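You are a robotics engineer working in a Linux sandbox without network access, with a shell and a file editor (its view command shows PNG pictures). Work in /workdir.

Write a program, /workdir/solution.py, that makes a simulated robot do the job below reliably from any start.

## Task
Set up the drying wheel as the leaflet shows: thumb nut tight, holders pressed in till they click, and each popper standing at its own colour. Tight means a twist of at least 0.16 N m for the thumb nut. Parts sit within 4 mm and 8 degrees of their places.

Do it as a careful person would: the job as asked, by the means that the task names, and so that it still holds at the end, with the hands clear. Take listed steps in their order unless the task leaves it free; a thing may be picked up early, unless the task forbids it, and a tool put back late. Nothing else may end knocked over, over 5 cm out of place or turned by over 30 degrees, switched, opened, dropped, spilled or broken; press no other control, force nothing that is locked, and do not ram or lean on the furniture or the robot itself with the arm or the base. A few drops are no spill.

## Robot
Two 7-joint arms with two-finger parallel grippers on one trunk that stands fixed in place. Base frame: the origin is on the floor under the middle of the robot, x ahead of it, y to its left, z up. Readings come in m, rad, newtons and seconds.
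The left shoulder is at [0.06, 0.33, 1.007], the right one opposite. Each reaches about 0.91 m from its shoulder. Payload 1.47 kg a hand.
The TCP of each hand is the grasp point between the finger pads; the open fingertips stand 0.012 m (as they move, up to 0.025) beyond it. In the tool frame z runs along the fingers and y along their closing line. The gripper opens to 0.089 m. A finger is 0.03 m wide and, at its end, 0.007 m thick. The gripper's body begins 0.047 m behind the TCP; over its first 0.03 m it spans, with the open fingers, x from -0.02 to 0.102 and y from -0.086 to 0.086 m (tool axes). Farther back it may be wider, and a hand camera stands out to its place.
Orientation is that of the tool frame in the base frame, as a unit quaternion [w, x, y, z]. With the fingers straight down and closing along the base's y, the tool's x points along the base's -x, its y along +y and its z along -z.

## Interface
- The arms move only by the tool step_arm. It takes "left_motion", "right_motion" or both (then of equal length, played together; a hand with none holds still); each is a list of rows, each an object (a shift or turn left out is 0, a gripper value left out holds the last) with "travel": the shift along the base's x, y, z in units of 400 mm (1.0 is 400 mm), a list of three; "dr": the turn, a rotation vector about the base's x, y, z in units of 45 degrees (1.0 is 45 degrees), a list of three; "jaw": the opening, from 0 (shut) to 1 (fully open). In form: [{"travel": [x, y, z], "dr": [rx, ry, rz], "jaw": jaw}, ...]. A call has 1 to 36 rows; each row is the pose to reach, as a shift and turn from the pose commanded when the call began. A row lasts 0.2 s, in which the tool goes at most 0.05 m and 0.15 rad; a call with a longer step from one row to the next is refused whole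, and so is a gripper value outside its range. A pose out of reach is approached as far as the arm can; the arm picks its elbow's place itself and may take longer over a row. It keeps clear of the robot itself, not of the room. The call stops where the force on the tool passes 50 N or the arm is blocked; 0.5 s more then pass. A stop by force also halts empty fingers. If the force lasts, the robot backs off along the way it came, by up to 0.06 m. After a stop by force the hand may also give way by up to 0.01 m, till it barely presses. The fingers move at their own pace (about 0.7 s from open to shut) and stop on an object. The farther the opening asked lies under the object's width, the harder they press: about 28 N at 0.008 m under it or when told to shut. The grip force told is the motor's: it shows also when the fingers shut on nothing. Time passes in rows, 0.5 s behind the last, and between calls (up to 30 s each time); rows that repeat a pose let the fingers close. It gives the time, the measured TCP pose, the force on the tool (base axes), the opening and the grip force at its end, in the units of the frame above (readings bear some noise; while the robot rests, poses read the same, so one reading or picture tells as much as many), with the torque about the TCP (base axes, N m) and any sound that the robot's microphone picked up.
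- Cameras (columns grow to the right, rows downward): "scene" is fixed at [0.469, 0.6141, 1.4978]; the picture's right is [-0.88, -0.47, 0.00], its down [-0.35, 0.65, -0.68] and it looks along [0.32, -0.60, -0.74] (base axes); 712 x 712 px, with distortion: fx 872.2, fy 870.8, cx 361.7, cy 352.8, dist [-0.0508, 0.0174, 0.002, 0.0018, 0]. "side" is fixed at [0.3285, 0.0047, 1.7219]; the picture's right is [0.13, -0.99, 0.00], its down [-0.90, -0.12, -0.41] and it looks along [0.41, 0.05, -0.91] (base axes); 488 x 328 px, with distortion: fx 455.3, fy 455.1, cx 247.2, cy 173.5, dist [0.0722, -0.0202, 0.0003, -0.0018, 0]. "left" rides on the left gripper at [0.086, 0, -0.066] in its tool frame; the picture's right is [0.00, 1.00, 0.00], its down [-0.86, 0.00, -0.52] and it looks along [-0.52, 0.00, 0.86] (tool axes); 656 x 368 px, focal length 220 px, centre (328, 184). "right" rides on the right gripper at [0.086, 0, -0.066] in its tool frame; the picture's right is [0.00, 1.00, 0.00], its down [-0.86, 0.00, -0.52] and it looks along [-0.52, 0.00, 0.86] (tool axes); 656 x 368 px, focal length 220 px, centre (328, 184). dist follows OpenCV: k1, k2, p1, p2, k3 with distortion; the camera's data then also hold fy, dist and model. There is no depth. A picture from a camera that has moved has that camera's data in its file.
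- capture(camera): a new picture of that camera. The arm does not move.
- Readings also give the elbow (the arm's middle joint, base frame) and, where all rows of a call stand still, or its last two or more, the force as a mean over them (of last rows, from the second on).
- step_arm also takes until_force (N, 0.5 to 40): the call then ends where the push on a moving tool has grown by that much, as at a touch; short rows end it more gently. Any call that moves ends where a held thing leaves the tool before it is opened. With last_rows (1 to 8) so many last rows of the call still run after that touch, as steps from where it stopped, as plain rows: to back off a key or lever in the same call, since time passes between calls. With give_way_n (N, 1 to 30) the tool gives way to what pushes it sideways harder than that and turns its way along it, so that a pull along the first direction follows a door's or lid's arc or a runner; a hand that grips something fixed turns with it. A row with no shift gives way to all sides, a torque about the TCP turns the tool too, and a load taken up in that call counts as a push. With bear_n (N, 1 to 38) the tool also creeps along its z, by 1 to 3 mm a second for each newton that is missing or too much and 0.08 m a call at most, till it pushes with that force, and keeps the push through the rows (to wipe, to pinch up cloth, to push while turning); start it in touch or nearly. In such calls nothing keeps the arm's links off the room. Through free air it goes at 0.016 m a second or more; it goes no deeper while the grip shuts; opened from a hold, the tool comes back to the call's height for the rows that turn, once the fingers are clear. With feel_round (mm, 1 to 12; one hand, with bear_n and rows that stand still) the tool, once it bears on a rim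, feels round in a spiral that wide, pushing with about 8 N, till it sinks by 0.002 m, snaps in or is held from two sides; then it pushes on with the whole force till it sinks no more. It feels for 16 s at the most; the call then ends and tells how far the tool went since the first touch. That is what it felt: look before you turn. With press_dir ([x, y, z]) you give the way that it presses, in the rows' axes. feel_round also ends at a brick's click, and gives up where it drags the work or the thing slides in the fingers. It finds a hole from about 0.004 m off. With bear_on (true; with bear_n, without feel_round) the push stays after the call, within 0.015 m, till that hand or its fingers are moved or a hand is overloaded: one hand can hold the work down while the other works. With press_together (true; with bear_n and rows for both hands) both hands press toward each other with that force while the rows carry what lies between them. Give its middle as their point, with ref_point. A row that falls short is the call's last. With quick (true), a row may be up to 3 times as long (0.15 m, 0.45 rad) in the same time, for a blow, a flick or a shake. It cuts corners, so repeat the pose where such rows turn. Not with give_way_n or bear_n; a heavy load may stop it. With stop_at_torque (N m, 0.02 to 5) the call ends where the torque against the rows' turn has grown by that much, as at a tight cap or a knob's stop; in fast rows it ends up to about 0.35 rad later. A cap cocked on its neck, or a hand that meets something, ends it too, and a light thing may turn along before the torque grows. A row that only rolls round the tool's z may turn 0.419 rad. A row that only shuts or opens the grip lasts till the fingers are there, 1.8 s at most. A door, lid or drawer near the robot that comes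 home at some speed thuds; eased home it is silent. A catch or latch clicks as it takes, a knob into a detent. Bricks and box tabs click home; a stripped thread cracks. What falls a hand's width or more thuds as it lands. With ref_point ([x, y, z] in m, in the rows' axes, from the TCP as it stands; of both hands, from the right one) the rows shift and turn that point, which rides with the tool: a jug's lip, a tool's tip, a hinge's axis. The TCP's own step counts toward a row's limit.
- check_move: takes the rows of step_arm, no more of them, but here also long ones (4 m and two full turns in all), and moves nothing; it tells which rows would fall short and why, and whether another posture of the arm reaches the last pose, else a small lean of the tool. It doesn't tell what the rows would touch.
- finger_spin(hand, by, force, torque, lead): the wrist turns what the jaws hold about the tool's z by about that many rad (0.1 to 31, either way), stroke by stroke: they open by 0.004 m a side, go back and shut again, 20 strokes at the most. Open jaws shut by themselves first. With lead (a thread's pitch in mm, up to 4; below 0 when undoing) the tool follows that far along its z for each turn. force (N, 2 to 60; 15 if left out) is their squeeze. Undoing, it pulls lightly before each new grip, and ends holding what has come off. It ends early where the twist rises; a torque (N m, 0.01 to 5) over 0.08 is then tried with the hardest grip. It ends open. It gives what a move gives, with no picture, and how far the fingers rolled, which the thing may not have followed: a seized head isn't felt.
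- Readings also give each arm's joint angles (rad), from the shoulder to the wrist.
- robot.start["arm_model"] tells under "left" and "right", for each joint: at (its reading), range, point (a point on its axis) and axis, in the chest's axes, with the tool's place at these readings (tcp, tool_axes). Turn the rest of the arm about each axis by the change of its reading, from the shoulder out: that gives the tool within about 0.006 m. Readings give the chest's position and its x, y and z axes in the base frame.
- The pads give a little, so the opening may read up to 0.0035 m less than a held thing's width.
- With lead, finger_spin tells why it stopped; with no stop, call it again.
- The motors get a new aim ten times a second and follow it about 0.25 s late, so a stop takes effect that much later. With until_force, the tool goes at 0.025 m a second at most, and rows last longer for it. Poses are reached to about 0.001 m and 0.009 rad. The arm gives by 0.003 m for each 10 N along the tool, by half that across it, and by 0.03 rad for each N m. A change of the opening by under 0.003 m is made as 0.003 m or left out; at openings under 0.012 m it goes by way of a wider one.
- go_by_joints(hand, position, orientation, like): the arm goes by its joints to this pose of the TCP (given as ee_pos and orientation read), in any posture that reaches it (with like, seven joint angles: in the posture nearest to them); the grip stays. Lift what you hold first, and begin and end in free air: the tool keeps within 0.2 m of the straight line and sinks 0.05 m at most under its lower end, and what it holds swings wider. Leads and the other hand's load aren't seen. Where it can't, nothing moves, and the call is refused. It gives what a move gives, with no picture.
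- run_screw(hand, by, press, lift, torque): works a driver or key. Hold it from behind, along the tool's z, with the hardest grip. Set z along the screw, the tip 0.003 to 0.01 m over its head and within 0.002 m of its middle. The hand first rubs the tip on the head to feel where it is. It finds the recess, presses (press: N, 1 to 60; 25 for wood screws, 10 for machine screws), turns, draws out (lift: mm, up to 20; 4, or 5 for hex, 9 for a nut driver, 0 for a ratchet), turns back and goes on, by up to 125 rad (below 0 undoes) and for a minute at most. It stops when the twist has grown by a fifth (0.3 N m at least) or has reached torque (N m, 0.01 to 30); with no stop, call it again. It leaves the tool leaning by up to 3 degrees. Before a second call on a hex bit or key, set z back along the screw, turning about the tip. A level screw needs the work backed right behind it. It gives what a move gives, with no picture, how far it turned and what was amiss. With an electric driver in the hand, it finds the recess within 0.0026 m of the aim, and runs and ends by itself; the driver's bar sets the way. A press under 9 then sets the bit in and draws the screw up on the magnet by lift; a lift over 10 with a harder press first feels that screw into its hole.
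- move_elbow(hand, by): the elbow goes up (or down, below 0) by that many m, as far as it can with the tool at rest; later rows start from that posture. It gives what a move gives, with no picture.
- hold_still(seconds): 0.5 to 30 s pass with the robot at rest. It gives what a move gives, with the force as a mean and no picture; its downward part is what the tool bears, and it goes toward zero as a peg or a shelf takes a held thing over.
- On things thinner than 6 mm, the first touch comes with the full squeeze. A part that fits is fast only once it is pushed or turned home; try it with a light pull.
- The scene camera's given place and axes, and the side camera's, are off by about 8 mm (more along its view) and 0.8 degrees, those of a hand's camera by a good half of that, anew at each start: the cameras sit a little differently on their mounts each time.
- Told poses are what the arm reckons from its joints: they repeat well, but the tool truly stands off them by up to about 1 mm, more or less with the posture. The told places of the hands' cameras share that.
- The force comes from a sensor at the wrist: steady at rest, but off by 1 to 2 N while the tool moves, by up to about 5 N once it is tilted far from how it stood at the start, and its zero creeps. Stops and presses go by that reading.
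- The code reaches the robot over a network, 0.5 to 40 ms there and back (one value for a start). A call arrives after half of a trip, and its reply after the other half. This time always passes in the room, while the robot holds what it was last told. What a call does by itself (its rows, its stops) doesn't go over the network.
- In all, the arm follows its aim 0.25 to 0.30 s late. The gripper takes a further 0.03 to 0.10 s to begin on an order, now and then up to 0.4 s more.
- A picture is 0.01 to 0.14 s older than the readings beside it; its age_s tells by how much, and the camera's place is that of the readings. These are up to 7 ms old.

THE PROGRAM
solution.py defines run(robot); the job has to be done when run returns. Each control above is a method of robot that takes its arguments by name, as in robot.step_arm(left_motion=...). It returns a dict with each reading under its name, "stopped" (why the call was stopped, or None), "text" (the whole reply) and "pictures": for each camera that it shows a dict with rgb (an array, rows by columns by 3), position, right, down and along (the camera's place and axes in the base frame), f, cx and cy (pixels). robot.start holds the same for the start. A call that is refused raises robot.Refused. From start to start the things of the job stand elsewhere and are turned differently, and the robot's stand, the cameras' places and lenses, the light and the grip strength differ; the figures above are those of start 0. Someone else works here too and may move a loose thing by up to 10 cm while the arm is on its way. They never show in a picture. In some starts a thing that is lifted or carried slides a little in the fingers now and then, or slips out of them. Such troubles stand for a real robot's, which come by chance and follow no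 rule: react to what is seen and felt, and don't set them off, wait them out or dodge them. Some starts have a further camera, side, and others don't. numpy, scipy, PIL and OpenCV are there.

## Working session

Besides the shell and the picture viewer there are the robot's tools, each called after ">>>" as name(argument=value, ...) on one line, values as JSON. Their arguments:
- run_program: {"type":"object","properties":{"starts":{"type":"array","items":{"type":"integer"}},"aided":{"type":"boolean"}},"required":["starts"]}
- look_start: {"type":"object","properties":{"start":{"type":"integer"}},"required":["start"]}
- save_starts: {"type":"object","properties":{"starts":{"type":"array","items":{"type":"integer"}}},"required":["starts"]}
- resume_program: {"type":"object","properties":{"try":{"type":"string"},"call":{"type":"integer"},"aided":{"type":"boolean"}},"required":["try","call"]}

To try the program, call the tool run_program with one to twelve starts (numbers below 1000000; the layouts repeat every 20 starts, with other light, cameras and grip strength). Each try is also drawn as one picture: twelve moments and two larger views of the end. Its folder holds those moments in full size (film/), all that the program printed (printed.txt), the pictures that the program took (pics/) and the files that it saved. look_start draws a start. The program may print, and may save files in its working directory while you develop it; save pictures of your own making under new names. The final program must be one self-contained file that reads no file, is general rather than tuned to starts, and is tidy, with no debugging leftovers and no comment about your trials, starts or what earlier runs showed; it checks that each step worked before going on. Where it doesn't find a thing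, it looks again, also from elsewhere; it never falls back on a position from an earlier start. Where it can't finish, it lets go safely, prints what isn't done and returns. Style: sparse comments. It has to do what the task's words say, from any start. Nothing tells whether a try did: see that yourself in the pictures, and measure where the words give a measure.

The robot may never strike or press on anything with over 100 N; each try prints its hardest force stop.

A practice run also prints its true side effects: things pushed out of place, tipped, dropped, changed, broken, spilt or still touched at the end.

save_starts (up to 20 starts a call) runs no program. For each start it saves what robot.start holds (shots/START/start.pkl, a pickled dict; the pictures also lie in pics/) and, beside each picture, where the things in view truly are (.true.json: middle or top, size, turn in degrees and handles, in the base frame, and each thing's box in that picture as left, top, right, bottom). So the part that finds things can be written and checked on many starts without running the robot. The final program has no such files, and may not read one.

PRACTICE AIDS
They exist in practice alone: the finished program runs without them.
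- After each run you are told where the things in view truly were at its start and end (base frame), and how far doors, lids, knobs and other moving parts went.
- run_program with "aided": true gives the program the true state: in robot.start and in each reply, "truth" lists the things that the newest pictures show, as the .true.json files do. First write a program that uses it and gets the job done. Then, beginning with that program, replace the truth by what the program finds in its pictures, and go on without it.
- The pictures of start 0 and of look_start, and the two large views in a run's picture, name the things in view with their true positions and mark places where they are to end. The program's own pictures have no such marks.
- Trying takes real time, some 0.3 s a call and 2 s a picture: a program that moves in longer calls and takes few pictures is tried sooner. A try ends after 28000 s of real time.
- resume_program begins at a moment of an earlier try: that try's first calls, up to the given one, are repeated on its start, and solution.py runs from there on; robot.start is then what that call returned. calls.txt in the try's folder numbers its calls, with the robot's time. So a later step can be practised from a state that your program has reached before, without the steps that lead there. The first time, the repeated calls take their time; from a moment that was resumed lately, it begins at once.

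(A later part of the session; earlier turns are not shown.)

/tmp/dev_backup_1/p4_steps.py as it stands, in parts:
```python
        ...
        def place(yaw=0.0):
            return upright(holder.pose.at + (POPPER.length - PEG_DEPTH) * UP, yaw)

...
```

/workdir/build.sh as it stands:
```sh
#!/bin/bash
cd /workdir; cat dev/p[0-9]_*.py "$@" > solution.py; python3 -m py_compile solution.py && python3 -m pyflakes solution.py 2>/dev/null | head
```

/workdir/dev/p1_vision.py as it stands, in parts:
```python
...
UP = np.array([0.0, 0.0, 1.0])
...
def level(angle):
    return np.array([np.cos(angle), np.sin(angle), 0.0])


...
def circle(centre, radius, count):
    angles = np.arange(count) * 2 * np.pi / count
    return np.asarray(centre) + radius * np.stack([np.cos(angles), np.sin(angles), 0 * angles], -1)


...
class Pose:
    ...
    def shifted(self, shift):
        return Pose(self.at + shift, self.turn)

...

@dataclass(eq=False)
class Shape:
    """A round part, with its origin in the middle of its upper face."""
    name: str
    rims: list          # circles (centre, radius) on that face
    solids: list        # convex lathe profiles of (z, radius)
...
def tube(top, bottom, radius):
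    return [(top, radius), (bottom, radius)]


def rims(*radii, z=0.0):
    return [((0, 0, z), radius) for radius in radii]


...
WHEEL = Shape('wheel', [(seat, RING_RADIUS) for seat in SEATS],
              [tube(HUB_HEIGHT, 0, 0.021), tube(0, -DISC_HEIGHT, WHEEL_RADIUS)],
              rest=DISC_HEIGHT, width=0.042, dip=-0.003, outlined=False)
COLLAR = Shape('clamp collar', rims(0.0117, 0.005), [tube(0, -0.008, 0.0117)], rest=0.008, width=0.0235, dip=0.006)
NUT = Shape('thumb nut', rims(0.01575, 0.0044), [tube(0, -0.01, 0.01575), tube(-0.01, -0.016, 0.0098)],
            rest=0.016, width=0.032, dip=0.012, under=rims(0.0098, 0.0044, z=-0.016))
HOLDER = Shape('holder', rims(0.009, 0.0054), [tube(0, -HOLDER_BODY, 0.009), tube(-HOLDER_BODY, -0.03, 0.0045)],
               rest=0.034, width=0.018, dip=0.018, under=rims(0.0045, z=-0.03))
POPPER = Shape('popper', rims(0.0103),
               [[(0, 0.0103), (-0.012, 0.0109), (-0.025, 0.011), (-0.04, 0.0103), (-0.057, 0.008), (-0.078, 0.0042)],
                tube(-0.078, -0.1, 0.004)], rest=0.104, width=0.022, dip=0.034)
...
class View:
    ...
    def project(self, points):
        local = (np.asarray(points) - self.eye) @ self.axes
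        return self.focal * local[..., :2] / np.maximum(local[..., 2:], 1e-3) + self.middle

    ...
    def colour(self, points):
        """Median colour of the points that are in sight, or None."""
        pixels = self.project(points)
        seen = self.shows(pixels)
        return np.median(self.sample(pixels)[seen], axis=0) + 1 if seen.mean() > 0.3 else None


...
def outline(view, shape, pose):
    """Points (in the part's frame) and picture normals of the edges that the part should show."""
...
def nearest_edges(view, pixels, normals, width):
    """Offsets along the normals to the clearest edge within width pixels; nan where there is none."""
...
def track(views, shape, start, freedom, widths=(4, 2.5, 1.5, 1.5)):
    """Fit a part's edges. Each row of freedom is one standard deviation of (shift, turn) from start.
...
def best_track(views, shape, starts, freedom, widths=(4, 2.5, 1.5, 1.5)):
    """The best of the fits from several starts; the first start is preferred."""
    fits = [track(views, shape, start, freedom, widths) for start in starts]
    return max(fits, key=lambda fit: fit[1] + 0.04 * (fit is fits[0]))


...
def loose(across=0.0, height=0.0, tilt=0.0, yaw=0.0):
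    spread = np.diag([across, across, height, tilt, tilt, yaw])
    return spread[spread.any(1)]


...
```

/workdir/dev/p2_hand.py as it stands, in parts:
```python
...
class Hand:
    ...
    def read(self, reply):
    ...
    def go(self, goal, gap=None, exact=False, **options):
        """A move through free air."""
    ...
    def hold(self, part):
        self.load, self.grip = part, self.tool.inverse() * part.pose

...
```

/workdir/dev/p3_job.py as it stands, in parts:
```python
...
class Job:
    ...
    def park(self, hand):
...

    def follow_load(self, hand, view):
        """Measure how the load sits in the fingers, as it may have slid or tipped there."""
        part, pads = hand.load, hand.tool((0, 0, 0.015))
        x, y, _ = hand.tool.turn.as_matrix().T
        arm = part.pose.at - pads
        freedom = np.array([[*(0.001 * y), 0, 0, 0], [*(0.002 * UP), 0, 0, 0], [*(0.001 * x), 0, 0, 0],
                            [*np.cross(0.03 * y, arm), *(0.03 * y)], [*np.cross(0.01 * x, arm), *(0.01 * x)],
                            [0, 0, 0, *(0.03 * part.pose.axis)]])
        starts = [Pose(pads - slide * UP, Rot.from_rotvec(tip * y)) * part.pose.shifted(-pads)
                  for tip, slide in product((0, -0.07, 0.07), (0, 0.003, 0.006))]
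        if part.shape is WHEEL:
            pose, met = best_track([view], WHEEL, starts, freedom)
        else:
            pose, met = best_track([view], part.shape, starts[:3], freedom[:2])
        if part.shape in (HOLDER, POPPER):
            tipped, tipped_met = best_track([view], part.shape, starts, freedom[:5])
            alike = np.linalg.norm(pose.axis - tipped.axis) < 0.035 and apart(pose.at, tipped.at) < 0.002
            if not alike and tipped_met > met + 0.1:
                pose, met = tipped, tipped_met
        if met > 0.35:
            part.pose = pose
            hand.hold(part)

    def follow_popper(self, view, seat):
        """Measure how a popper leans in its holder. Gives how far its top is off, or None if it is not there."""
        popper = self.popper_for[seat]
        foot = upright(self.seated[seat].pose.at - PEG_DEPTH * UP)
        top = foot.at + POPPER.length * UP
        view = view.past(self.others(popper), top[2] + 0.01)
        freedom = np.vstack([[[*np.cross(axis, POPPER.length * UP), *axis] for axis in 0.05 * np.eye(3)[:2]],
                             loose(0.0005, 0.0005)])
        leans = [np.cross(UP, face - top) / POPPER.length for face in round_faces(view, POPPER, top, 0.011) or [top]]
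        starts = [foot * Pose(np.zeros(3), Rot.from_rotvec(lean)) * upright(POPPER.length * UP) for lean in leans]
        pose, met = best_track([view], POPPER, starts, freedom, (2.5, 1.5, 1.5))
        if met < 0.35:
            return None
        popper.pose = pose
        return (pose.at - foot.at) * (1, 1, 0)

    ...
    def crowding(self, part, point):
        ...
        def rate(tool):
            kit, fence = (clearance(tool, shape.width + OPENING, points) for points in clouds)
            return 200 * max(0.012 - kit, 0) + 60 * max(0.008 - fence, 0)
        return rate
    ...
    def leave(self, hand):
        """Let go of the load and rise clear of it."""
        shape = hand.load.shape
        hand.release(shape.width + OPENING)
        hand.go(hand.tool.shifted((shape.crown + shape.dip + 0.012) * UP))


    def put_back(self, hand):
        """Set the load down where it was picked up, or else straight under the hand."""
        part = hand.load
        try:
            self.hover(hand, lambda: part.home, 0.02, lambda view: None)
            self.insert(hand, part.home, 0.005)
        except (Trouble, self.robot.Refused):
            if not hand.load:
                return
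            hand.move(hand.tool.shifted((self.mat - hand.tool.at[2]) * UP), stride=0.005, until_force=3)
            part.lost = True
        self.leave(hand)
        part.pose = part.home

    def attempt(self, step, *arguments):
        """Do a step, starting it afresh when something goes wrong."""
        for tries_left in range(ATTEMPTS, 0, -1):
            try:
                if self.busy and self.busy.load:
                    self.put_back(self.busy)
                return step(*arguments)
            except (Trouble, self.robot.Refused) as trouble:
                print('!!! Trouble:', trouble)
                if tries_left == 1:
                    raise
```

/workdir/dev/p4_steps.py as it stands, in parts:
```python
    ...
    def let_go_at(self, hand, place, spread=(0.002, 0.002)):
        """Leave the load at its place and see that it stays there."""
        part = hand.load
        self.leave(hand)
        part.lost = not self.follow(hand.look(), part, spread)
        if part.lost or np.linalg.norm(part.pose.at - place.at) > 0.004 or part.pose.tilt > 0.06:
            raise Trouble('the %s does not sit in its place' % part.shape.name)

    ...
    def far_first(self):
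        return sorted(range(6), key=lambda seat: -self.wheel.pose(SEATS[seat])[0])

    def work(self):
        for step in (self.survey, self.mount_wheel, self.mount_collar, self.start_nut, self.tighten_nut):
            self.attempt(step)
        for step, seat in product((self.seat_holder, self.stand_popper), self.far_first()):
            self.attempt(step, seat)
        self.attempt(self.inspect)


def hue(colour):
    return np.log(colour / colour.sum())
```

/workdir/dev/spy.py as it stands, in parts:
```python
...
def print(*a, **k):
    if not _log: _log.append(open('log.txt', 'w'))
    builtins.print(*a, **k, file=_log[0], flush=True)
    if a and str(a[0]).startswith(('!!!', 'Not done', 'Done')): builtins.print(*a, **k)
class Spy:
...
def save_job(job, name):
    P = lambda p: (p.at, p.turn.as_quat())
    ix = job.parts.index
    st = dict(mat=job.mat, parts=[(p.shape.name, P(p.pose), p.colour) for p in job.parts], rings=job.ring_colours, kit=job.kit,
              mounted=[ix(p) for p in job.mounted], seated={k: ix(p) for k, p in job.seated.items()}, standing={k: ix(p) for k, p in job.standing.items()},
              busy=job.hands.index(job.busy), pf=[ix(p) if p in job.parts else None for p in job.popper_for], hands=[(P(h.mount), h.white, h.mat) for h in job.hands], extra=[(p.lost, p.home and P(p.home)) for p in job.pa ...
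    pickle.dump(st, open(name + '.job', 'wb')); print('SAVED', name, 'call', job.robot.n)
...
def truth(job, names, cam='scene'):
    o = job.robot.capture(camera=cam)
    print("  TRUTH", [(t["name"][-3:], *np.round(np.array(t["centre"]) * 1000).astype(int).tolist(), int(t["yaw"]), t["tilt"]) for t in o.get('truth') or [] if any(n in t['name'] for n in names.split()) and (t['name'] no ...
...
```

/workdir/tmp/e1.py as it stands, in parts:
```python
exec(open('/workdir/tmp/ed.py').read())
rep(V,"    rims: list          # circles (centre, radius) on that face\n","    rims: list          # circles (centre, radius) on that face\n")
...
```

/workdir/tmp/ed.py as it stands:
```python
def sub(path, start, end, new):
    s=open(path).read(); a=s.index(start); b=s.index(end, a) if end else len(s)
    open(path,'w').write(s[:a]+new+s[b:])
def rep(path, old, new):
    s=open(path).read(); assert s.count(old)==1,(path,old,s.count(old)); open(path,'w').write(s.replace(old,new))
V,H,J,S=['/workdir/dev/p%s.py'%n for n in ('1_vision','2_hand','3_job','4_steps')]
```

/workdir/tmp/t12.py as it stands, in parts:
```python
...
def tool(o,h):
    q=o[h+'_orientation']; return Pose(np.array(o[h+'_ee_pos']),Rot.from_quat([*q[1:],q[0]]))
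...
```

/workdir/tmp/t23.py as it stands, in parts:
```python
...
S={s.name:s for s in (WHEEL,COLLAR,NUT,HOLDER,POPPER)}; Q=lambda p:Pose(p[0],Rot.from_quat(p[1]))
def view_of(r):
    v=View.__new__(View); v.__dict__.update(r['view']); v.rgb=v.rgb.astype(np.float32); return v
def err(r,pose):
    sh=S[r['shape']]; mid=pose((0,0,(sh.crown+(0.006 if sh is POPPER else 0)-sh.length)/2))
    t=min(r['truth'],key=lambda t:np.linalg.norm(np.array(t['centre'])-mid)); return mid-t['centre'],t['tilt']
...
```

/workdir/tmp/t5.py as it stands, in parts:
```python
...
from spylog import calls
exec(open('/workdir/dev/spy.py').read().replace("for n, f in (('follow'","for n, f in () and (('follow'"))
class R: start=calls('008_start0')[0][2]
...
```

```bash
cd /workdir; cat > tmp/t30.py <<'E'
exec(open('/workdir/tmp/t23.py').read().split("if __name__")[0])
def fit(v,sh,tool,prior,margin,rows):
    pads=tool((0,0,0.015)); x,y,_=tool.turn.as_matrix().T; arm=prior.at-pads
    fr=np.array([[*(0.001*y),0,0,0],[*(0.002*UP),0,0,0],[*np.cross(0.03*y,arm),*(0.03*y)],[*(0.001*x),0,0,0],[*np.cross(0.01*x,arm),*(0.01*x)]])
    starts=[Pose(pads-s*UP,Rot.from_rotvec(t*y))*prior.shifted(-pads) for t in (0,-0.04,0.04,-0.08,0.08,-0.12,0.12) for s in (0,0.004)]
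    pose,met=best_track([v],sh,starts[:2],fr[:2])
    tp,tm=best_track([v],sh,starts,fr[:rows])
    return pose,met,tp,tm
for name in ('popper','holder'):
  for rows in (3,5):
    for wrong in (0,-0.04,0.07):
        res=[]
        for r in [r for r in L if r['shape']==name][::2]:
            sh=S[name]; v=view_of(r); tool=Q(r['tool']); prior=Q(r['prior']); pads=tool((0,0,0.015)); y=tool.turn.apply([0,1,0])
            if err(r,prior)[1]>1: continue
            p,m,tp,tm=fit(v,sh,tool,Pose(pads,Rot.from_rotvec(wrong*y))*prior.shifted(-pads),0.1,rows)
            a=lambda p:np.degrees((p.turn*prior.turn.inv()).as_rotvec()@y)
            res.append((a(tp),100*m,100*(tm-m)))
        res=np.array(res); print(name,rows,wrong,'\n  tilt',res[:,0],'\n  met',res[:,1].round(),'\n  gain',res[:,2].round())
E
time python3 tmp/t30.py
```

```text
popper 3 0 
  tilt [-1.6  0.3  0.4 -0.6 -4.  -2.8  0.5  0.6  0.6  0.2  0.4 -2.2  0.9  0.6  0.8] 
  met [61. 78. 53. 58. 54. 51. 60. 77. 69. 57. 80. 55. 63. 66. 53.] 
  gain [ 5.  0. 20.  5. 10. 12.  4.  5. 17.  7. -1. 12. 10.  8. 16.]
popper 3 -0.04 
  tilt [-1.6  0.2  0.4 -0.8 -4.  -2.8  0.3  0.6  0.6  0.2  0.4 -2.2  0.6  0.7  0.7] 
  met [58. 44. 38. 59. 55. 58. 62. 51. 49. 43. 43. 64. 46. 51. 47.] 
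  gain [ 9. 36. 35.  4.  9.  5.  5. 31. 37. 21. 34.  3. 23. 25. 25.]
popper 3 0.07 
  tilt [-0.2  0.5  1.1 -0.7  3.3 -1.9  0.2  0.8  0.8  0.2  0.5 -2.2  1.4  0.6  0.7] 
  met [41. 38. 45. 51. 47. 41. 46. 41. 46. 38. 37. 33. 36. 43. 35.] 
  gain [25. 45. 23. 14. 11. 27. 21. 41. 41. 27. 41. 32. 36. 32. 36.]
popper 5 0 
  tilt [-0.9  0.3  1.1 -2.1  0.7 -2.8  0.7  0.8  0.6  0.3  0.6  0.5  0.8  0.7  0.7] 
  met [61. 78. 53. 58. 54. 51. 60. 77. 69. 57. 80. 55. 63. 66. 53.] 
  gain [ 9.  7. 19. 17. 25. 16. 21. 10. 18. 18. -1. 12. 10. 16. 23.]
popper 5 -0.04 
  tilt [-0.9  0.2  1.1 -0.6  0.7 -2.8  0.7  0.8  0.5  0.   0.5  0.5  0.7  0.6  0.7] 
  met [58. 44. 38. 59. 55. 58. 62. 51. 49. 43. 43. 64. 46. 51. 47.] 
  gain [12. 41. 35. 15. 24.  8. 19. 36. 37. 29. 36.  3. 28. 32. 31.]
popper 5 0.07 
  tilt [-0.5  0.3  1.  -2.1  0.7 -2.2  0.7  0.8  0.6  0.7  0.6 -2.2  1.4  0.7  2.1] 
  met [41. 38. 45. 51. 47. 41. 46. 41. 46. 38. 37. 33. 36. 43. 35.] 
  gain [24. 47. 28. 23. 32. 23. 35. 45. 43. 38. 43. 32. 37. 40. 36.]
holder 3 0 
  tilt [ 0.4  1.4  1.4  0.6  3.8  1.5  0.3  0.5  0.6  3.6  1.4 -0.3  0.8  0.3  1.6] 
  met [58. 59. 56. 63. 54. 70. 84. 83. 86. 53. 73. 82. 74. 84. 71.] 
  gain [ 1.  7. 10. 13. 20.  2.  1.  0. -3. 12.  3. -1.  4.  0.  9.]
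holder 3 -0.04 
  tilt [ 1.6  1.4  2.7  0.6  3.8  2.5 -0.2  0.5 -0.1  3.6  3.5 -0.8  0.2 -0.3  1.6] 
  met [46. 51. 49. 46. 58. 69. 66. 69. 66. 49. 58. 63. 49. 74. 57.] 
  gain [16. 14. 19. 30. 17.  5. 19. 14. 18. 16. 19. 18. 27. 11. 23.]
holder 3 0.07 
  tilt [ 1.3  2.4  2.5  1.3  3.7  2.4  1.5  0.2 -0.3  4.4  3.3  0.1  0.6  1.4  1.5] 
  met [53. 58. 53. 66. 73. 64. 64. 61. 66. 61. 77. 55. 64. 55. 62.] 
  gain [ 8.  6. 16.  9.  1. 11. 22. 23. 19.  2.  0. 27. 14. 29. 17.]
holder 5 0 
  tilt [ 0.5  1.2  1.4  0.8 -0.5 -0.6  0.3  0.4 -0.7  0.4  1.5 -0.3  1.1  0.3  1.6] 
  met [58. 59. 56. 63. 54. 70. 84. 83. 86. 53. 73. 82. 74. 84. 71.] 
  gain [ 4.  3. 10. 12. 25. 11.  2.  1.  2. 16.  8. -1. -2. -1. 12.]
holder 5 -0.04 
  tilt [ 1.6 -0.2  2.   0.2 -0.5 -0.6 -0.2  0.4 -0.1  0.4  1.4 -0.8 -0.1 -0.3  1.6] 
  met [46. 51. 49. 46. 58. 69. 66. 69. 66. 49. 58. 63. 49. 74. 57.] 
  gain [19. 11. 18. 29. 22. 12. 19. 15. 19. 19. 23. 16. 22. 11. 26.]
holder 5 0.07 
  tilt [ 1.1  3.3  2.5  2.2  0.2 -0.9  0.7 -0.3 -0.2  4.   3.1  0.7  1.5  1.4  2.4] 
  met [53. 58. 53. 66. 73. 64. 64. 61. 66. 61. 77. 55. 64. 55. 62.] 
  gain [13.  6. 16. 10.  9. 13. 23. 23. 19.  2.  1. 24. 10. 29. 19.]
real	0m17.216s
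user	0m17.213s
sys	0m0.132s
```

```bash
cd /workdir; cat > tmp/t31.py <<'E'
exec(open('/workdir/tmp/t30.py').read().split("for name in")[0])
import cv2
ims=[]
for k,r in enumerate([r for r in L if r['shape']=='popper'][::2]):
    if k not in (1,2,3,5,11,13): continue
    sh=S['popper']; v=view_of(r); tool=Q(r['tool']); prior=Q(r['prior'])
    p,m,tp,tm=fit(v,sh,tool,prior,0.1,5)
    q=v.project(prior((0,0,-0.045))); x0,y0=int(q[0])-40,int(q[1])-65; K=4
    col=[]
    for pose in (None,p,tp):
        im=cv2.resize(np.clip((v.rgb[y0:y0+110,x0:x0+80]/255)**0.6*255,0,255).astype(np.uint8),None,fx=K,fy=K,interpolation=cv2.INTER_CUBIC)
        if pose is not None:
            pts,n=outline(v,sh,pose)
            for a in v.project(pose(pts)): cv2.circle(im,(int((a[0]-x0+0.5)*K),int((a[1]-y0+0.5)*K)),1,(255,255,0),-1)
        col.append(im)
    ims.append(np.vstack(col)); print(k,r['run'],r['n'],m,tm,err(r,prior)[0]*1000,err(r,tp)[0]*1000)
cv2.imwrite('/workdir/tmp/a.png',np.hstack(ims)[...,::-1])
E
python3 tmp/t31.py
```

```text
1 020_start2 359 0.7796610169491526 0.85 [0.1 0.6 0. ] [ 0.1  0.7 -1.9]
2 020_start2 406 0.5254237288135594 0.711864406779661 [-0.6  0.5 -0.6] [-0.  -0.  -2.5]
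3 020_start6 311 0.5797101449275363 0.7536231884057971 [ 0.6 -0.8  0.9] [-0.3  0.4 -5.4]
5 020_start6 400 0.5066666666666667 0.6621621621621622 [ 1.2 -1.   0.8] [ 0.9 -0.5 -4. ]
11 023_start3 394 0.5466666666666666 0.6666666666666666 [ 0.3 -0.1 -0.9] [ 0.2  0.4 -1. ]
13 023_start5 388 0.65625 0.8125 [0.9 0.2 0.4] [ 1.1  0.6 -0.5]
```

View /workdir/tmp/a.png

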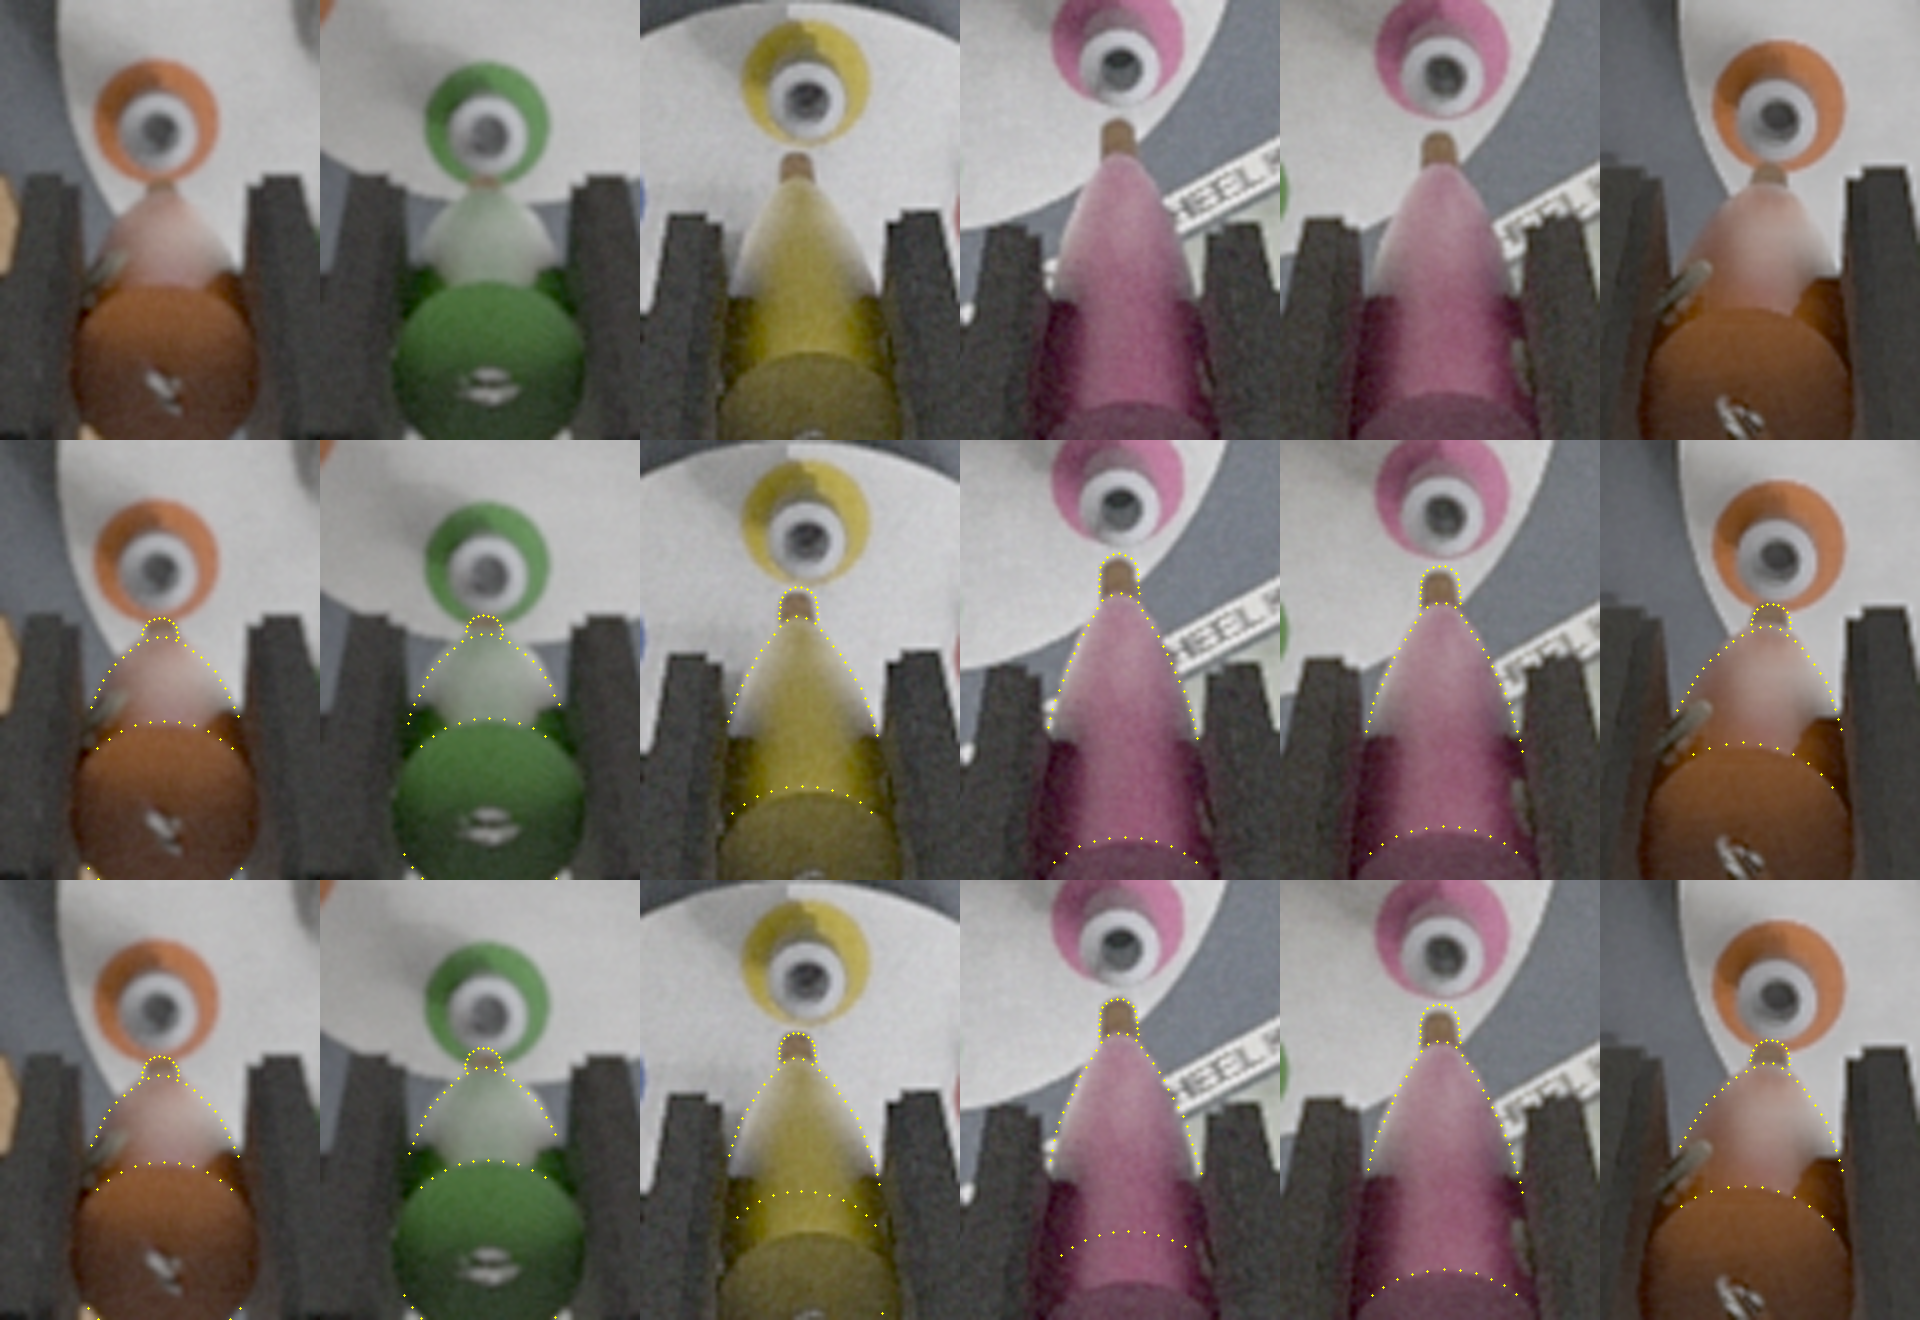

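```bash
cd /workdir; cat > tmp/t32.py <<'E'
exec(open('/workdir/tmp/t30.py').read().split("for name in")[0])
np.set_printoptions(precision=2,suppress=True,linewidth=200)
rows=[];face=[];tip=[]
for k,r in enumerate([r for r in L if r['shape']=='popper']):
    sh=S['popper']; v=view_of(r); tool=Q(r['tool']); prior=Q(r['prior'])
    if err(r,prior)[1]>0: continue
    x,y,_=tool.turn.as_matrix().T
    p,m=track([v],sh,prior,np.array([[*(0.001*y),0,0,0],[*(0.001*UP),0,0,0]]))
    pts,n=outline(v,sh,p); px=v.project(p(pts)); off=nearest_edges(v,px,n,2.0)
    depth=((p(pts)-v.eye)@v.axes)[:,2]
    mid=v.project(p(pts*[0,0,1])); s=np.sign(((px-mid)*n).sum(1))
    side=np.abs(n[:,0])>0.6
    for a,o,d,ss,sd in zip(pts,off,depth,s,side):
        if np.isfinite(o):
            if a[2]>-1e-5: face.append(o*ss*d/220*1000)
            elif sd: rows.append((a[2]*1000,o*ss*d/220*1000,k))
            elif a[2]<-0.099: tip.append(o*ss*d/220*1000)
rows=np.array(rows)
for z in range(0,-100,-6):
    m=(rows[:,0]<z)&(rows[:,0]>=z-6)
    if m.sum(): print(z-3,m.sum(),np.percentile(rows[m,1],[25,50,75]))
print('face',np.percentile(face,[25,50,75]),'tip',np.percentile(tip,[25,50,75]))
E
python3 tmp/t32.py
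```

```text
-21 1 [-0.47 -0.47 -0.47]
-27 42 [-0.33 -0.14  0.03]
-33 52 [0.04 0.5  0.92]
-39 109 [-0.12  0.08  0.44]
-45 35 [0.12 0.27 0.5 ]
-51 41 [0.12 0.49 0.75]
-57 51 [0.14 0.34 0.64]
-63 24 [0.33 0.59 0.73]
-69 17 [0.15 0.47 0.7 ]
-75 31 [0.12 0.44 0.82]
-87 19 [-0.33 -0.22  0.  ]
-93 40 [-0.54 -0.28 -0.1 ]
-99 115 [-0.73 -0.38 -0.05]
face [-0.27 -0.09 -0.  ] tip [-0.78 -0.    0.67]
```

```bash
cd /workdir; python3 - <<'E'
exec(open('/workdir/tmp/ed.py').read())
sub(V,"POPPER = Shape(","\n\n\n@dataclass(eq=False)\nclass Part","""POPPER = Shape('popper', rims(0.0102),
               [[(0, 0.0102), (-0.012, 0.0108), (-0.03, 0.011), (-0.046, 0.0099), (-0.062, 0.0077), (-0.078, 0.0046)],
                tube(-0.078, -0.1, 0.0037)], rest=0.104, width=0.022, dip=0.034)""")
E
python3 tmp/t32.py; sed -i "s/for name in ('popper','holder')/for name in ('popper',)/; s/for rows in (3,5)/for rows in (5,)/; s/\[::2\]:/[::1]:/" tmp/t30.py; python3 tmp/t30.py
```

```text
-27 57 [-0.36 -0.18  0.73]
-33 45 [-0.1   0.36  0.84]
-39 48 [-0.17 -0.03  0.37]
-45 93 [-0.24 -0.    0.25]
-51 31 [-0.16  0.04  0.34]
-57 38 [-0.2   0.1   0.31]
-63 42 [-0.3  -0.07  0.13]
-69 18 [-0.26  0.02  0.21]
-75 28 [-0.38 -0.02  0.1 ]
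-87 9 [-0.27  0.02  0.23]
-93 31 [-0.22 -0.02  0.14]
-99 106 [-0.43 -0.06  0.2 ]
face [-0.17 -0.05  0.03] tip [-0.45  0.02  0.78]
popper 5 0 
  tilt [-0.3  0.1  0.3  0.3  0.4  0.3 -0.1  0.2  0.1  0.1 -0.1  0.2  0.2  0.1  0.2  0.2  0.5  0.   0.1 -0.1  0.5  0.3 -0.1  0.2  0.3  0.3  0.5  0.   0.5 -0. ] 
  met [76. 86. 82. 82. 62. 64. 56. 80. 47. 68. 77. 82. 81. 91. 79. 83. 87. 88. 70. 86. 76. 64. 73. 70. 84. 81. 67. 90. 66. 65.] 
  gain [ 7.  2.  6. 13. 18. 19. 26.  6. 28. 22.  4.  8.  9.  3.  9. 11.  7.  3.  8.  5.  5. 16. 14. 20.  6.  6. 22.  3. 20. 21.]
popper 5 -0.04 
  tilt [-0.3  0.1  0.4  0.2  0.4  0.3 -0.2  0.2 -0.1  0.1  0.   0.2  0.1  0.   0.   0.1  0.3 -0.1  0.  -0.2 -0.1  0.3  0.1  0.2  0.3  0.2  0.5 -0.1  0.4 -0.1] 
  met [51. 48. 54. 53. 41. 51. 63. 59. 51. 54. 65. 48. 44. 56. 51. 45. 52. 64. 47. 58. 47. 45. 64. 43. 53. 43. 53. 45. 48. 58.] 
  gain [26. 40. 36. 41. 40. 32. 19. 27. 27. 37. 16. 42. 46. 39. 37. 49. 38. 28. 33. 34. 30. 35. 22. 48. 35. 46. 37. 50. 39. 28.]
popper 5 0.07 
  tilt [-0.2  0.1  0.4  0.3  0.4  0.2 -0.   0.3  0.   0.1 -0.2  0.9  0.3  0.2  0.1  0.2  0.5  0.2  0.2 -0.   0.1  0.3  0.1  0.3  0.5  0.3  0.6 -0.1  0.7 -0.1] 
  met [35. 34. 35. 32. 42. 26. 45. 29. 46. 33. 36. 43. 42. 45. 38. 47. 44. 32. 36. 29. 35. 39. 34. 39. 36. 29. 39. 29. 33. 26.] 
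  gain [44. 54. 53. 61. 37. 50. 37. 57. 33. 57. 46. 42. 48. 51. 53. 47. 50. 61. 46. 63. 44. 42. 54. 48. 53. 60. 51. 65. 56. 61.]
```

```bash
cd /workdir; cat > tmp/t33.py <<'E'
exec(open('/workdir/tmp/t30.py').read().split("for name in")[0])
np.set_printoptions(precision=2,suppress=True,linewidth=200)
import cv2
R=[r for r in L if r['shape']=='holder' and err(r,Q(r['prior']))[1]<=1]
def test(sh):
    res=[]
    for r in R:
        v=view_of(r); tool=Q(r['tool']); prior=Q(r['prior']); y=tool.turn.apply([0,1,0]);x=tool.turn.apply([1,0,0])
        pads=tool((0,0,0.015)); arm=prior.at-pads
        fr=np.array([[*(0.001*y),0,0,0],[*(0.002*UP),0,0,0],[*np.cross(0.03*y,arm),*(0.03*y)],[*(0.001*x),0,0,0],[*np.cross(0.01*x,arm),*(0.01*x)]])
        p,m=track([v],sh,prior,fr)
        res.append((np.degrees((p.turn*prior.turn.inv()).as_rotvec()@y),m,*(err(r,p)[0]*1000)))
    res=np.array(res); return res.mean(0),res.std(0)
for r,h,b,p in [(9,5.4,22,4.5),(9,5.2,22,4.5),(9,5.6,22,4.5),(8.8,5.4,22,4.5),(9.2,5.4,22,4.5),(9,5.4,21,4.5),(9,5.4,23,4.5),(9,5.4,22,4),(9,5.4,22,5),(9,5.4,22,5.5)]:
    sh=Shape('holder', rims(r/1e3, h/1e3), [tube(0, -b/1e3, r/1e3), tube(-b/1e3, -0.03, p/1e3)],rest=0.034)
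    print(r,h,b,p,*test(sh))
ims=[]
for r in R[::5]:
    sh=S['holder']; v=view_of(r); tool=Q(r['tool']); prior=Q(r['prior'])
    p,m,tp,tm=fit(v,sh,tool,prior,0.1,5)
    q=v.project(prior((0,0,-0.012))); x0,y0=int(q[0])-30,int(q[1])-40; K=5
    col=[]
    for pose in (None,tp):
        im=cv2.resize(np.clip((v.rgb[y0:y0+75,x0:x0+60]/255)**0.6*255,0,255).astype(np.uint8),None,fx=K,fy=K,interpolation=cv2.INTER_CUBIC)
        if pose is not None:
            pts,n=outline(v,sh,pose)
            for a in v.project(pose(pts)): cv2.circle(im,(int((a[0]-x0+0.5)*K),int((a[1]-y0+0.5)*K)),1,(255,255,0),-1)
        col.append(im)
    ims.append(np.vstack(col))
cv2.imwrite('/workdir/tmp/a.png',np.hstack(ims)[...,::-1])
E
python3 tmp/t33.py
```

```text
9 5.4 22 4.5 [ 0.8   0.74 -0.12  0.47 -0.87] [0.59 0.09 0.5  0.62 0.61]
9 5.2 22 4.5 [ 0.52  0.73 -0.04  0.45 -0.73] [0.65 0.07 0.54 0.61 0.67]
9 5.6 22 4.5 [ 1.    0.73 -0.22  0.49 -1.08] [0.65 0.1  0.5  0.65 0.58]
8.8 5.4 22 4.5 [ 0.62  0.76  0.18  0.28 -0.42] [0.6  0.09 0.47 0.54 0.59]
9.2 5.4 22 4.5 [ 0.94  0.68 -0.29  0.54 -1.08] [0.75 0.09 0.52 0.72 0.65]
9 5.4 21 4.5 [ 1.48  0.75  0.38  0.19 -0.47] [0.52 0.09 0.51 0.51 0.69]
9 5.4 23 4.5 [ 0.5   0.71 -0.27  0.54 -0.99] [0.71 0.1  0.55 0.74 0.69]
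9 5.4 22 4 [ 0.82  0.75 -0.1   0.47 -0.86] [0.53 0.1  0.5  0.62 0.62]
9 5.4 22 5 [ 0.86  0.73 -0.08  0.44 -0.84] [0.65 0.09 0.52 0.67 0.64]
9 5.4 22 5.5 [ 0.85  0.72 -0.12  0.44 -0.87] [0.71 0.09 0.5  0.67 0.63]
```

View /workdir/tmp/a.png

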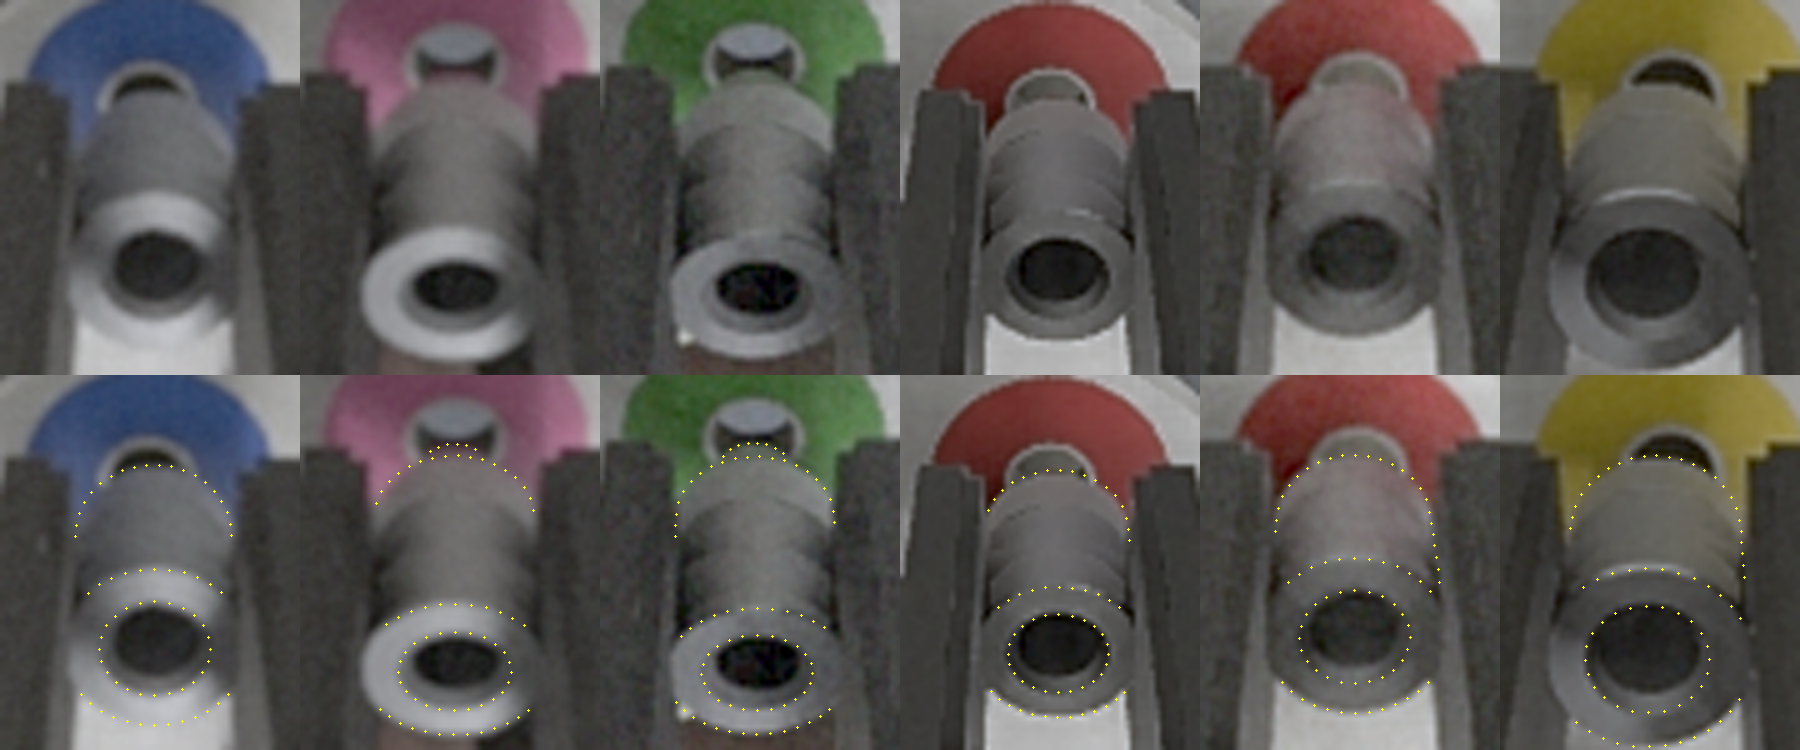

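```bash
cd /workdir; cat > tmp/t34.py <<'E'
exec(open('/workdir/tmp/t30.py').read().split("for name in")[0])
np.set_printoptions(precision=2,suppress=True,linewidth=200)
for name in ('popper','holder'):
    res={'t':[],'f':[]}
    for r in [r for r in L if r['shape']==name]:
        sh=S[name]; v=view_of(r); tool=Q(r['tool']); prior=Q(r['prior']); x,y,_=tool.turn.as_matrix().T
        if err(r,prior)[1]>0: continue
        w,_=track([v],WHEEL,Q(r['wheel']),loose(0.002,0.001,0.01,0.06))
        we=w.at-[t for t in r['truth'] if 'wheel' in t['name']][0]['centre']
        p,m,tp,tm=fit(v,sh,tool,prior,0.1,5); h=level(np.arctan2(x[1],x[0]))
        for k,q in (('t',p),('f',tp)):
            mid=q((0,0,(sh.crown+(0.006 if sh is POPPER else 0)-sh.length)/2))
            e=err(r,q)[0]+(q((0,0,-sh.length))-mid)*[1,1,0]-we*[1,1,0]
            res[k].append([e@h,e@y,e[2]])
    for k,v in res.items():
        v=np.array(v)*1000; print(name,k,len(v),'mean',v.mean(0),'rms',np.sqrt((v**2).mean(0)),'max',np.abs(v).max(0))
E
python3 tmp/t34.py
```

```text
popper t 17 mean [ 0.03 -0.05 -0.24] rms [0.7  0.36 0.92] max [1.57 0.73 2.12]
popper f 17 mean [ 0.01 -0.05 -0.7 ] rms [0.57 0.38 1.01] max [1.09 0.58 2.05]
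holder t 23 mean [-0.05 -0.01 -0.33] rms [0.67 0.4  0.78] max [1.3  0.93 2.08]
holder f 23 mean [-0.16  0.01 -0.9 ] rms [0.59 0.4  1.15] max [1.31 0.9  3.15]
```

```bash
cd /workdir; python3 - <<'E'
exec(open('/workdir/tmp/ed.py').read())
sub(J,"    def follow_load(self, hand, view):","    def follow_popper(",'''    def follow_load(self, hand, view):
        """Measure how the load sits in the fingers, as it may have slid or tipped there."""
        part, pads = hand.load, hand.tool((0, 0, 0.015))
        across = hand.tool.turn.apply([0, 1, 0])
        ahead, arm, flat = np.cross(UP, across), part.pose.at - pads, part.shape in (COLLAR, NUT)
        shifts = [[*shift, 0, 0, 0] for shift in (0.001 * across, 0.002 * UP, 0.001 * ahead)]
        turns = [[*np.cross(turn, arm), *turn] for turn in (0.03 * across, 0.01 * ahead, 0.03 * UP)]
        tips = [0] if flat else [0, -0.04, 0.04, -0.08, 0.08, -0.12, 0.12]
        starts = [Pose(pads - slide * UP, Rot.from_rotvec(tip * across)) * part.pose.shifted(-pads)
                  for tip, slide in product(tips, (0, 0.003, 0.006))]
        pose, met = best_track([view], part.shape, starts, np.array(shifts[:2] if flat else shifts + turns))
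        if met > 0.35:
            part.pose = pose
            hand.hold(part)

''')
rep(J,"            return 200 * max(0.012 - kit, 0) + 60 * max(0.008 - fence, 0)","            return 200 * max(0.012 - kit, 0) + 60 * max(0.008 - fence, 0) if kit > 0.001 else np.inf")
rep(J,"                print('!!! Trouble:', trouble)\n","")
rep(J,"except (Trouble, self.robot.Refused) as trouble:\n                if tries_left","except (Trouble, self.robot.Refused):\n                if tries_left")
rep(J,"        hand.go(hand.tool.shifted((shape.crown + shape.dip + 0.012) * UP))\n\n\n","        hand.go(hand.tool.shifted((shape.crown + shape.dip + 0.012) * UP))\n\n")
rep(S,"        if part.lost or np.linalg.norm(part.pose.at - place.at) > 0.004 or part.pose.tilt > 0.06:",
"        off = part.pose.at - place.at\n        if part.lost or np.hypot(*off[:2]) > 0.004 or abs(off[2]) > 0.006 or part.pose.tilt > 0.06:")
sub(S,"    def work(self):",None,'''    def work(self):
        """Do the steps in their order. Gives what could not be done, or None."""
        stages = [('finding the parts', self.survey), ('the wheel', self.mount_wheel),
                  ('the clamp collar', self.mount_collar), ('the thumb nut', self.start_nut, self.tighten_nut),
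                  ('the holders', self.seat_holders), ('the poppers', self.stand_poppers)]


def hue(colour):
    return np.log(colour / colour.sum())
''')
sub(S,"    def work(self):",None,'''    def work(self):
        for step in (self.survey, self.mount_wheel, self.mount_collar, self.start_nut, self.tighten_nut):
            self.attempt(step)
        for step, seat in product((self.seat_holder, self.stand_popper), self.far_first()):
            self.attempt(step, seat)
        self.attempt(self.inspect)

    def undone(self):
        shapes = [part.shape for part in self.mounted]
        counts = [(WHEEL, 1), (COLLAR, 1), (NUT, 1), (HOLDER, 6), (POPPER, 6)]
        return ['%d %s' % (count - shapes.count(shape), shape.name) for shape, count in counts
                if shapes.count(shape) < count]

    def withdraw(self):
        """Set down what is still held and take the hands away."""
        if self.busy and self.busy.load:
            self.put_back(self.busy)
        if self.busy and self.mat is not None:
            self.park(self.busy)


def hue(colour):
    return np.log(colour / colour.sum())


def run(robot):
    job = Job(robot)
    try:
        job.work()
        print('Done.')
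    except (Trouble, robot.Refused) as trouble:
        print('Not done: %s. Not yet fitted: %s.' % (trouble, ', '.join(job.undone()) or 'nothing'))
    try:
        job.withdraw()
    except (Trouble, robot.Refused) as trouble:
        print('The hand could not be taken away: %s.' % trouble)
''')
rep('/workdir/dev/spy.py',"        except (Trouble, job.robot.Refused):\n","        except (Trouble, job.robot.Refused) as e:\n            print('!!! Trouble:', e, 'call', job.robot.n)\n")
E
cat > dev/exp3.py <<'E'
_run = run
def run(robot):
    _run(Spy(robot))
E
python3 - <<'E'
s=open('/workdir/dev/spy.py').read()
print(s[-700:])
E
grep -n "def run" dev/*.py
```

```text
en the fingers somewhere on the next level carry
SLIP = {'armed': None}
_play = Hand.play
def play(hand, rows, **options):
    far = np.linalg.norm(rows[-1].get('travel', [0, 0, 0])[:2]) * 0.4
    if SLIP['armed'] is not None and hand.load and far > 0.05:
        i = int(SLIP['armed'] * (len(rows) - 1)); SLIP['armed'] = None
        rows = [dict(r) for r in rows[:i + 3]]
        for r in rows[i:]: r['jaw'] = (hand.load.shape.width + 0.012) / FULL_GAP
        print('!!! practice drop of', hand.load.shape.name, 'call', hand.robot.n)
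        hand.robot.step_arm(**{hand.side + '_motion': rows})
        rows, options = [{'jaw': 0}] * 2, {}
    return _play(hand, rows, **options)
Hand.play = play

dev/exp1.py:1:def run(robot):
dev/exp2.py:13:def run(robot):
dev/exp3.py:2:def run(robot):
dev/exp4.py:1:def run(robot):
dev/exp5.py:1:def run(robot):
dev/p4_steps.py:212:def run(robot):Traceback (most recent call last):
  File "<stdin>", line 71, in <module>
  File "<string>", line 5, in rep
AssertionError: ('/workdir/dev/spy.py', '        except (Trouble, job.robot.Refused):\n', 0)
```

```bash
cd /workdir; cat >> dev/spy.py <<'E'
_attempt = Job.attempt
def attempt(job, step, *a):
    def logged(*a):
        print('===', step.__name__, *a, 'call', job.robot.n)
        try: return step(*a)
        except (Trouble, job.robot.Refused) as e:
            print('!!! Trouble:', e, 'call', job.robot.n)
            if job.robot.truth: truth(job, 'wheel collar nut holder popper', job.busy.side)
            if hasattr(job, 'popper_for'): save_job(job, 'trouble%d' % job.robot.n)
            raise
    r = _attempt(job, logged, *a)
    if hasattr(job, 'popper_for'): save_job(job, step.__name__ + ''.join(map(str, a)))
    return r
Job.attempt = attempt
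E
./build.sh; wc -l solution.py
```

```text
1269 solution.py
```

>>> run_program(starts=[24,25])

```text
start 24: the program ran to its end; ended at 916 s after 545 calls; force stops 0; side effects: none; picture: runs/033_start24/film.png
truly, at the start (base frame, m): turner motor middle [0.676, 0.025, 0.801], turned -90.0 degrees; drying wheel middle [0.756, -0.155, 0.761], turned -150.0 degrees; clamp collar middle [0.596, -0.11, 0.753], turned -90.0 degrees; popper middle [0.741, 0.215, 0.806], turned 60.0 degrees; popper middle [0.811, 0.27, 0.806], turned 85.0 degrees; popper middle [0.741, 0.16, 0.806], turned 110.0 degrees; popper middle [0.811, 0.16, 0.806], turned 60.0 degrees; popper middle [0.811, 0.215, 0.806], turned 85.0 degrees; popper middle [0.741, 0.27, 0.806], turned 110.0 degrees; thumb nut middle [0.596, -0.185, 0.757], turned -90.0 degrees; lure holder middle [0.656, 0.27, 0.768], turned -90.0 degrees; lure holder middle [0.656, 0.215, 0.768], turned -90.0 degrees; lure holder middle [0.656, 0.16, 0.768], turned -90.0 degrees; lure holder middle [0.586, 0.27, 0.768], turned -90.0 degrees; lure holder middle [0.586, 0.215, 0.768], turned -90.0 degrees; lure holder middle [0.586, 0.16, 0.768], turned -90.0 degrees
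truly, at the end (base frame, m): turner motor middle [0.676, 0.025, 0.801], turned -90.0 degrees; drying wheel middle [0.676, 0.026, 0.823], turned -91.0 degrees; clamp collar middle [0.676, 0.026, 0.839], turned -115.0 degrees; popper middle [0.675, -0.04, 0.879], turned 96.0 degrees; popper middle [0.732, -0.008, 0.879], turned 102.0 degrees; popper middle [0.733, 0.057, 0.879], turned 151.0 degrees; popper middle [0.677, 0.091, 0.879], turned 21.0 degrees; popper middle [0.62, 0.058, 0.879], turned 68.0 degrees; popper middle [0.619, -0.006, 0.879], turned 71.0 degrees; thumb nut middle [0.676, 0.025, 0.851], turned -65.0 degrees; lure holder middle [0.62, 0.059, 0.826], turned -49.0 degrees; lure holder middle [0.675, -0.039, 0.826], turned -83.0 degrees; lure holder middle [0.677, 0.091, 0.826], turned -84.0 degrees; lure holder middle [0.619, -0.006, 0.826], turned -52.0 degrees; lure holder middle [0.732, -0.008, 0.826], turned -112.0 degrees; lure holder middle [0.733, 0.057, 0.826], turned -82.0 degrees
Done.

start 25: the program ran to its end; ended at 861 s after 495 calls; force stops 0; side effects: none; picture: runs/033_start25/film.png
truly, at the start (base frame, m): turner motor middle [0.676, 0.025, 0.801], turned -90.0 degrees; drying wheel middle [0.756, -0.155, 0.761], turned -150.0 degrees; clamp collar middle [0.596, -0.11, 0.753], turned -90.0 degrees; popper middle [0.741, 0.215, 0.806], turned 60.0 degrees; popper middle [0.811, 0.27, 0.806], turned 85.0 degrees; popper middle [0.741, 0.16, 0.806], turned 110.0 degrees; popper middle [0.811, 0.16, 0.806], turned 60.0 degrees; popper middle [0.811, 0.215, 0.806], turned 85.0 degrees; popper middle [0.741, 0.27, 0.806], turned 110.0 degrees; thumb nut middle [0.596, -0.185, 0.757], turned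 -90.0 degrees; lure holder middle [0.656, 0.27, 0.768], turned -90.0 degrees; lure holder middle [0.656, 0.215, 0.768], turned -90.0 degrees; lure holder middle [0.656, 0.16, 0.768], turned -90.0 degrees; lure holder middle [0.586, 0.27, 0.768], turned -90.0 degrees; lure holder middle [0.586, 0.215, 0.768], turned -90.0 degrees; lure holder middle [0.586, 0.16, 0.768], turned -90.0 degrees
truly, at the end (base frame, m): turner motor middle [0.676, 0.025, 0.801], turned -90.0 degrees; drying wheel middle [0.676, 0.025, 0.823], turned -92.0 degrees; clamp collar middle [0.676, 0.025, 0.839], turned -117.0 degrees; popper middle [0.674, -0.04, 0.879], turned 99.0 degrees; popper middle [0.731, -0.009, 0.879], turned 104.0 degrees; popper middle [0.733, 0.056, 0.879], turned 153.0 degrees; popper middle [0.677, 0.09, 0.879], turned 22.0 degrees; popper middle [0.62, 0.059, 0.879], turned 69.0 degrees; popper middle [0.619, -0.006, 0.879], turned 64.0 degrees; thumb nut middle [0.676, 0.025, 0.851], turned -64.0 degrees; lure holder middle [0.674, -0.04, 0.826], turned -68.0 degrees; lure holder middle [0.731, -0.009, 0.826], turned -107.0 degrees; lure holder middle [0.62, 0.059, 0.826], turned 157.0 degrees; lure holder middle [0.618, -0.006, 0.826], turned -55.0 degrees; lure holder middle [0.733, 0.056, 0.826], turned -79.0 degrees; lure holder middle [0.678, 0.09, 0.826], turned -123.0 degrees
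Done.
```

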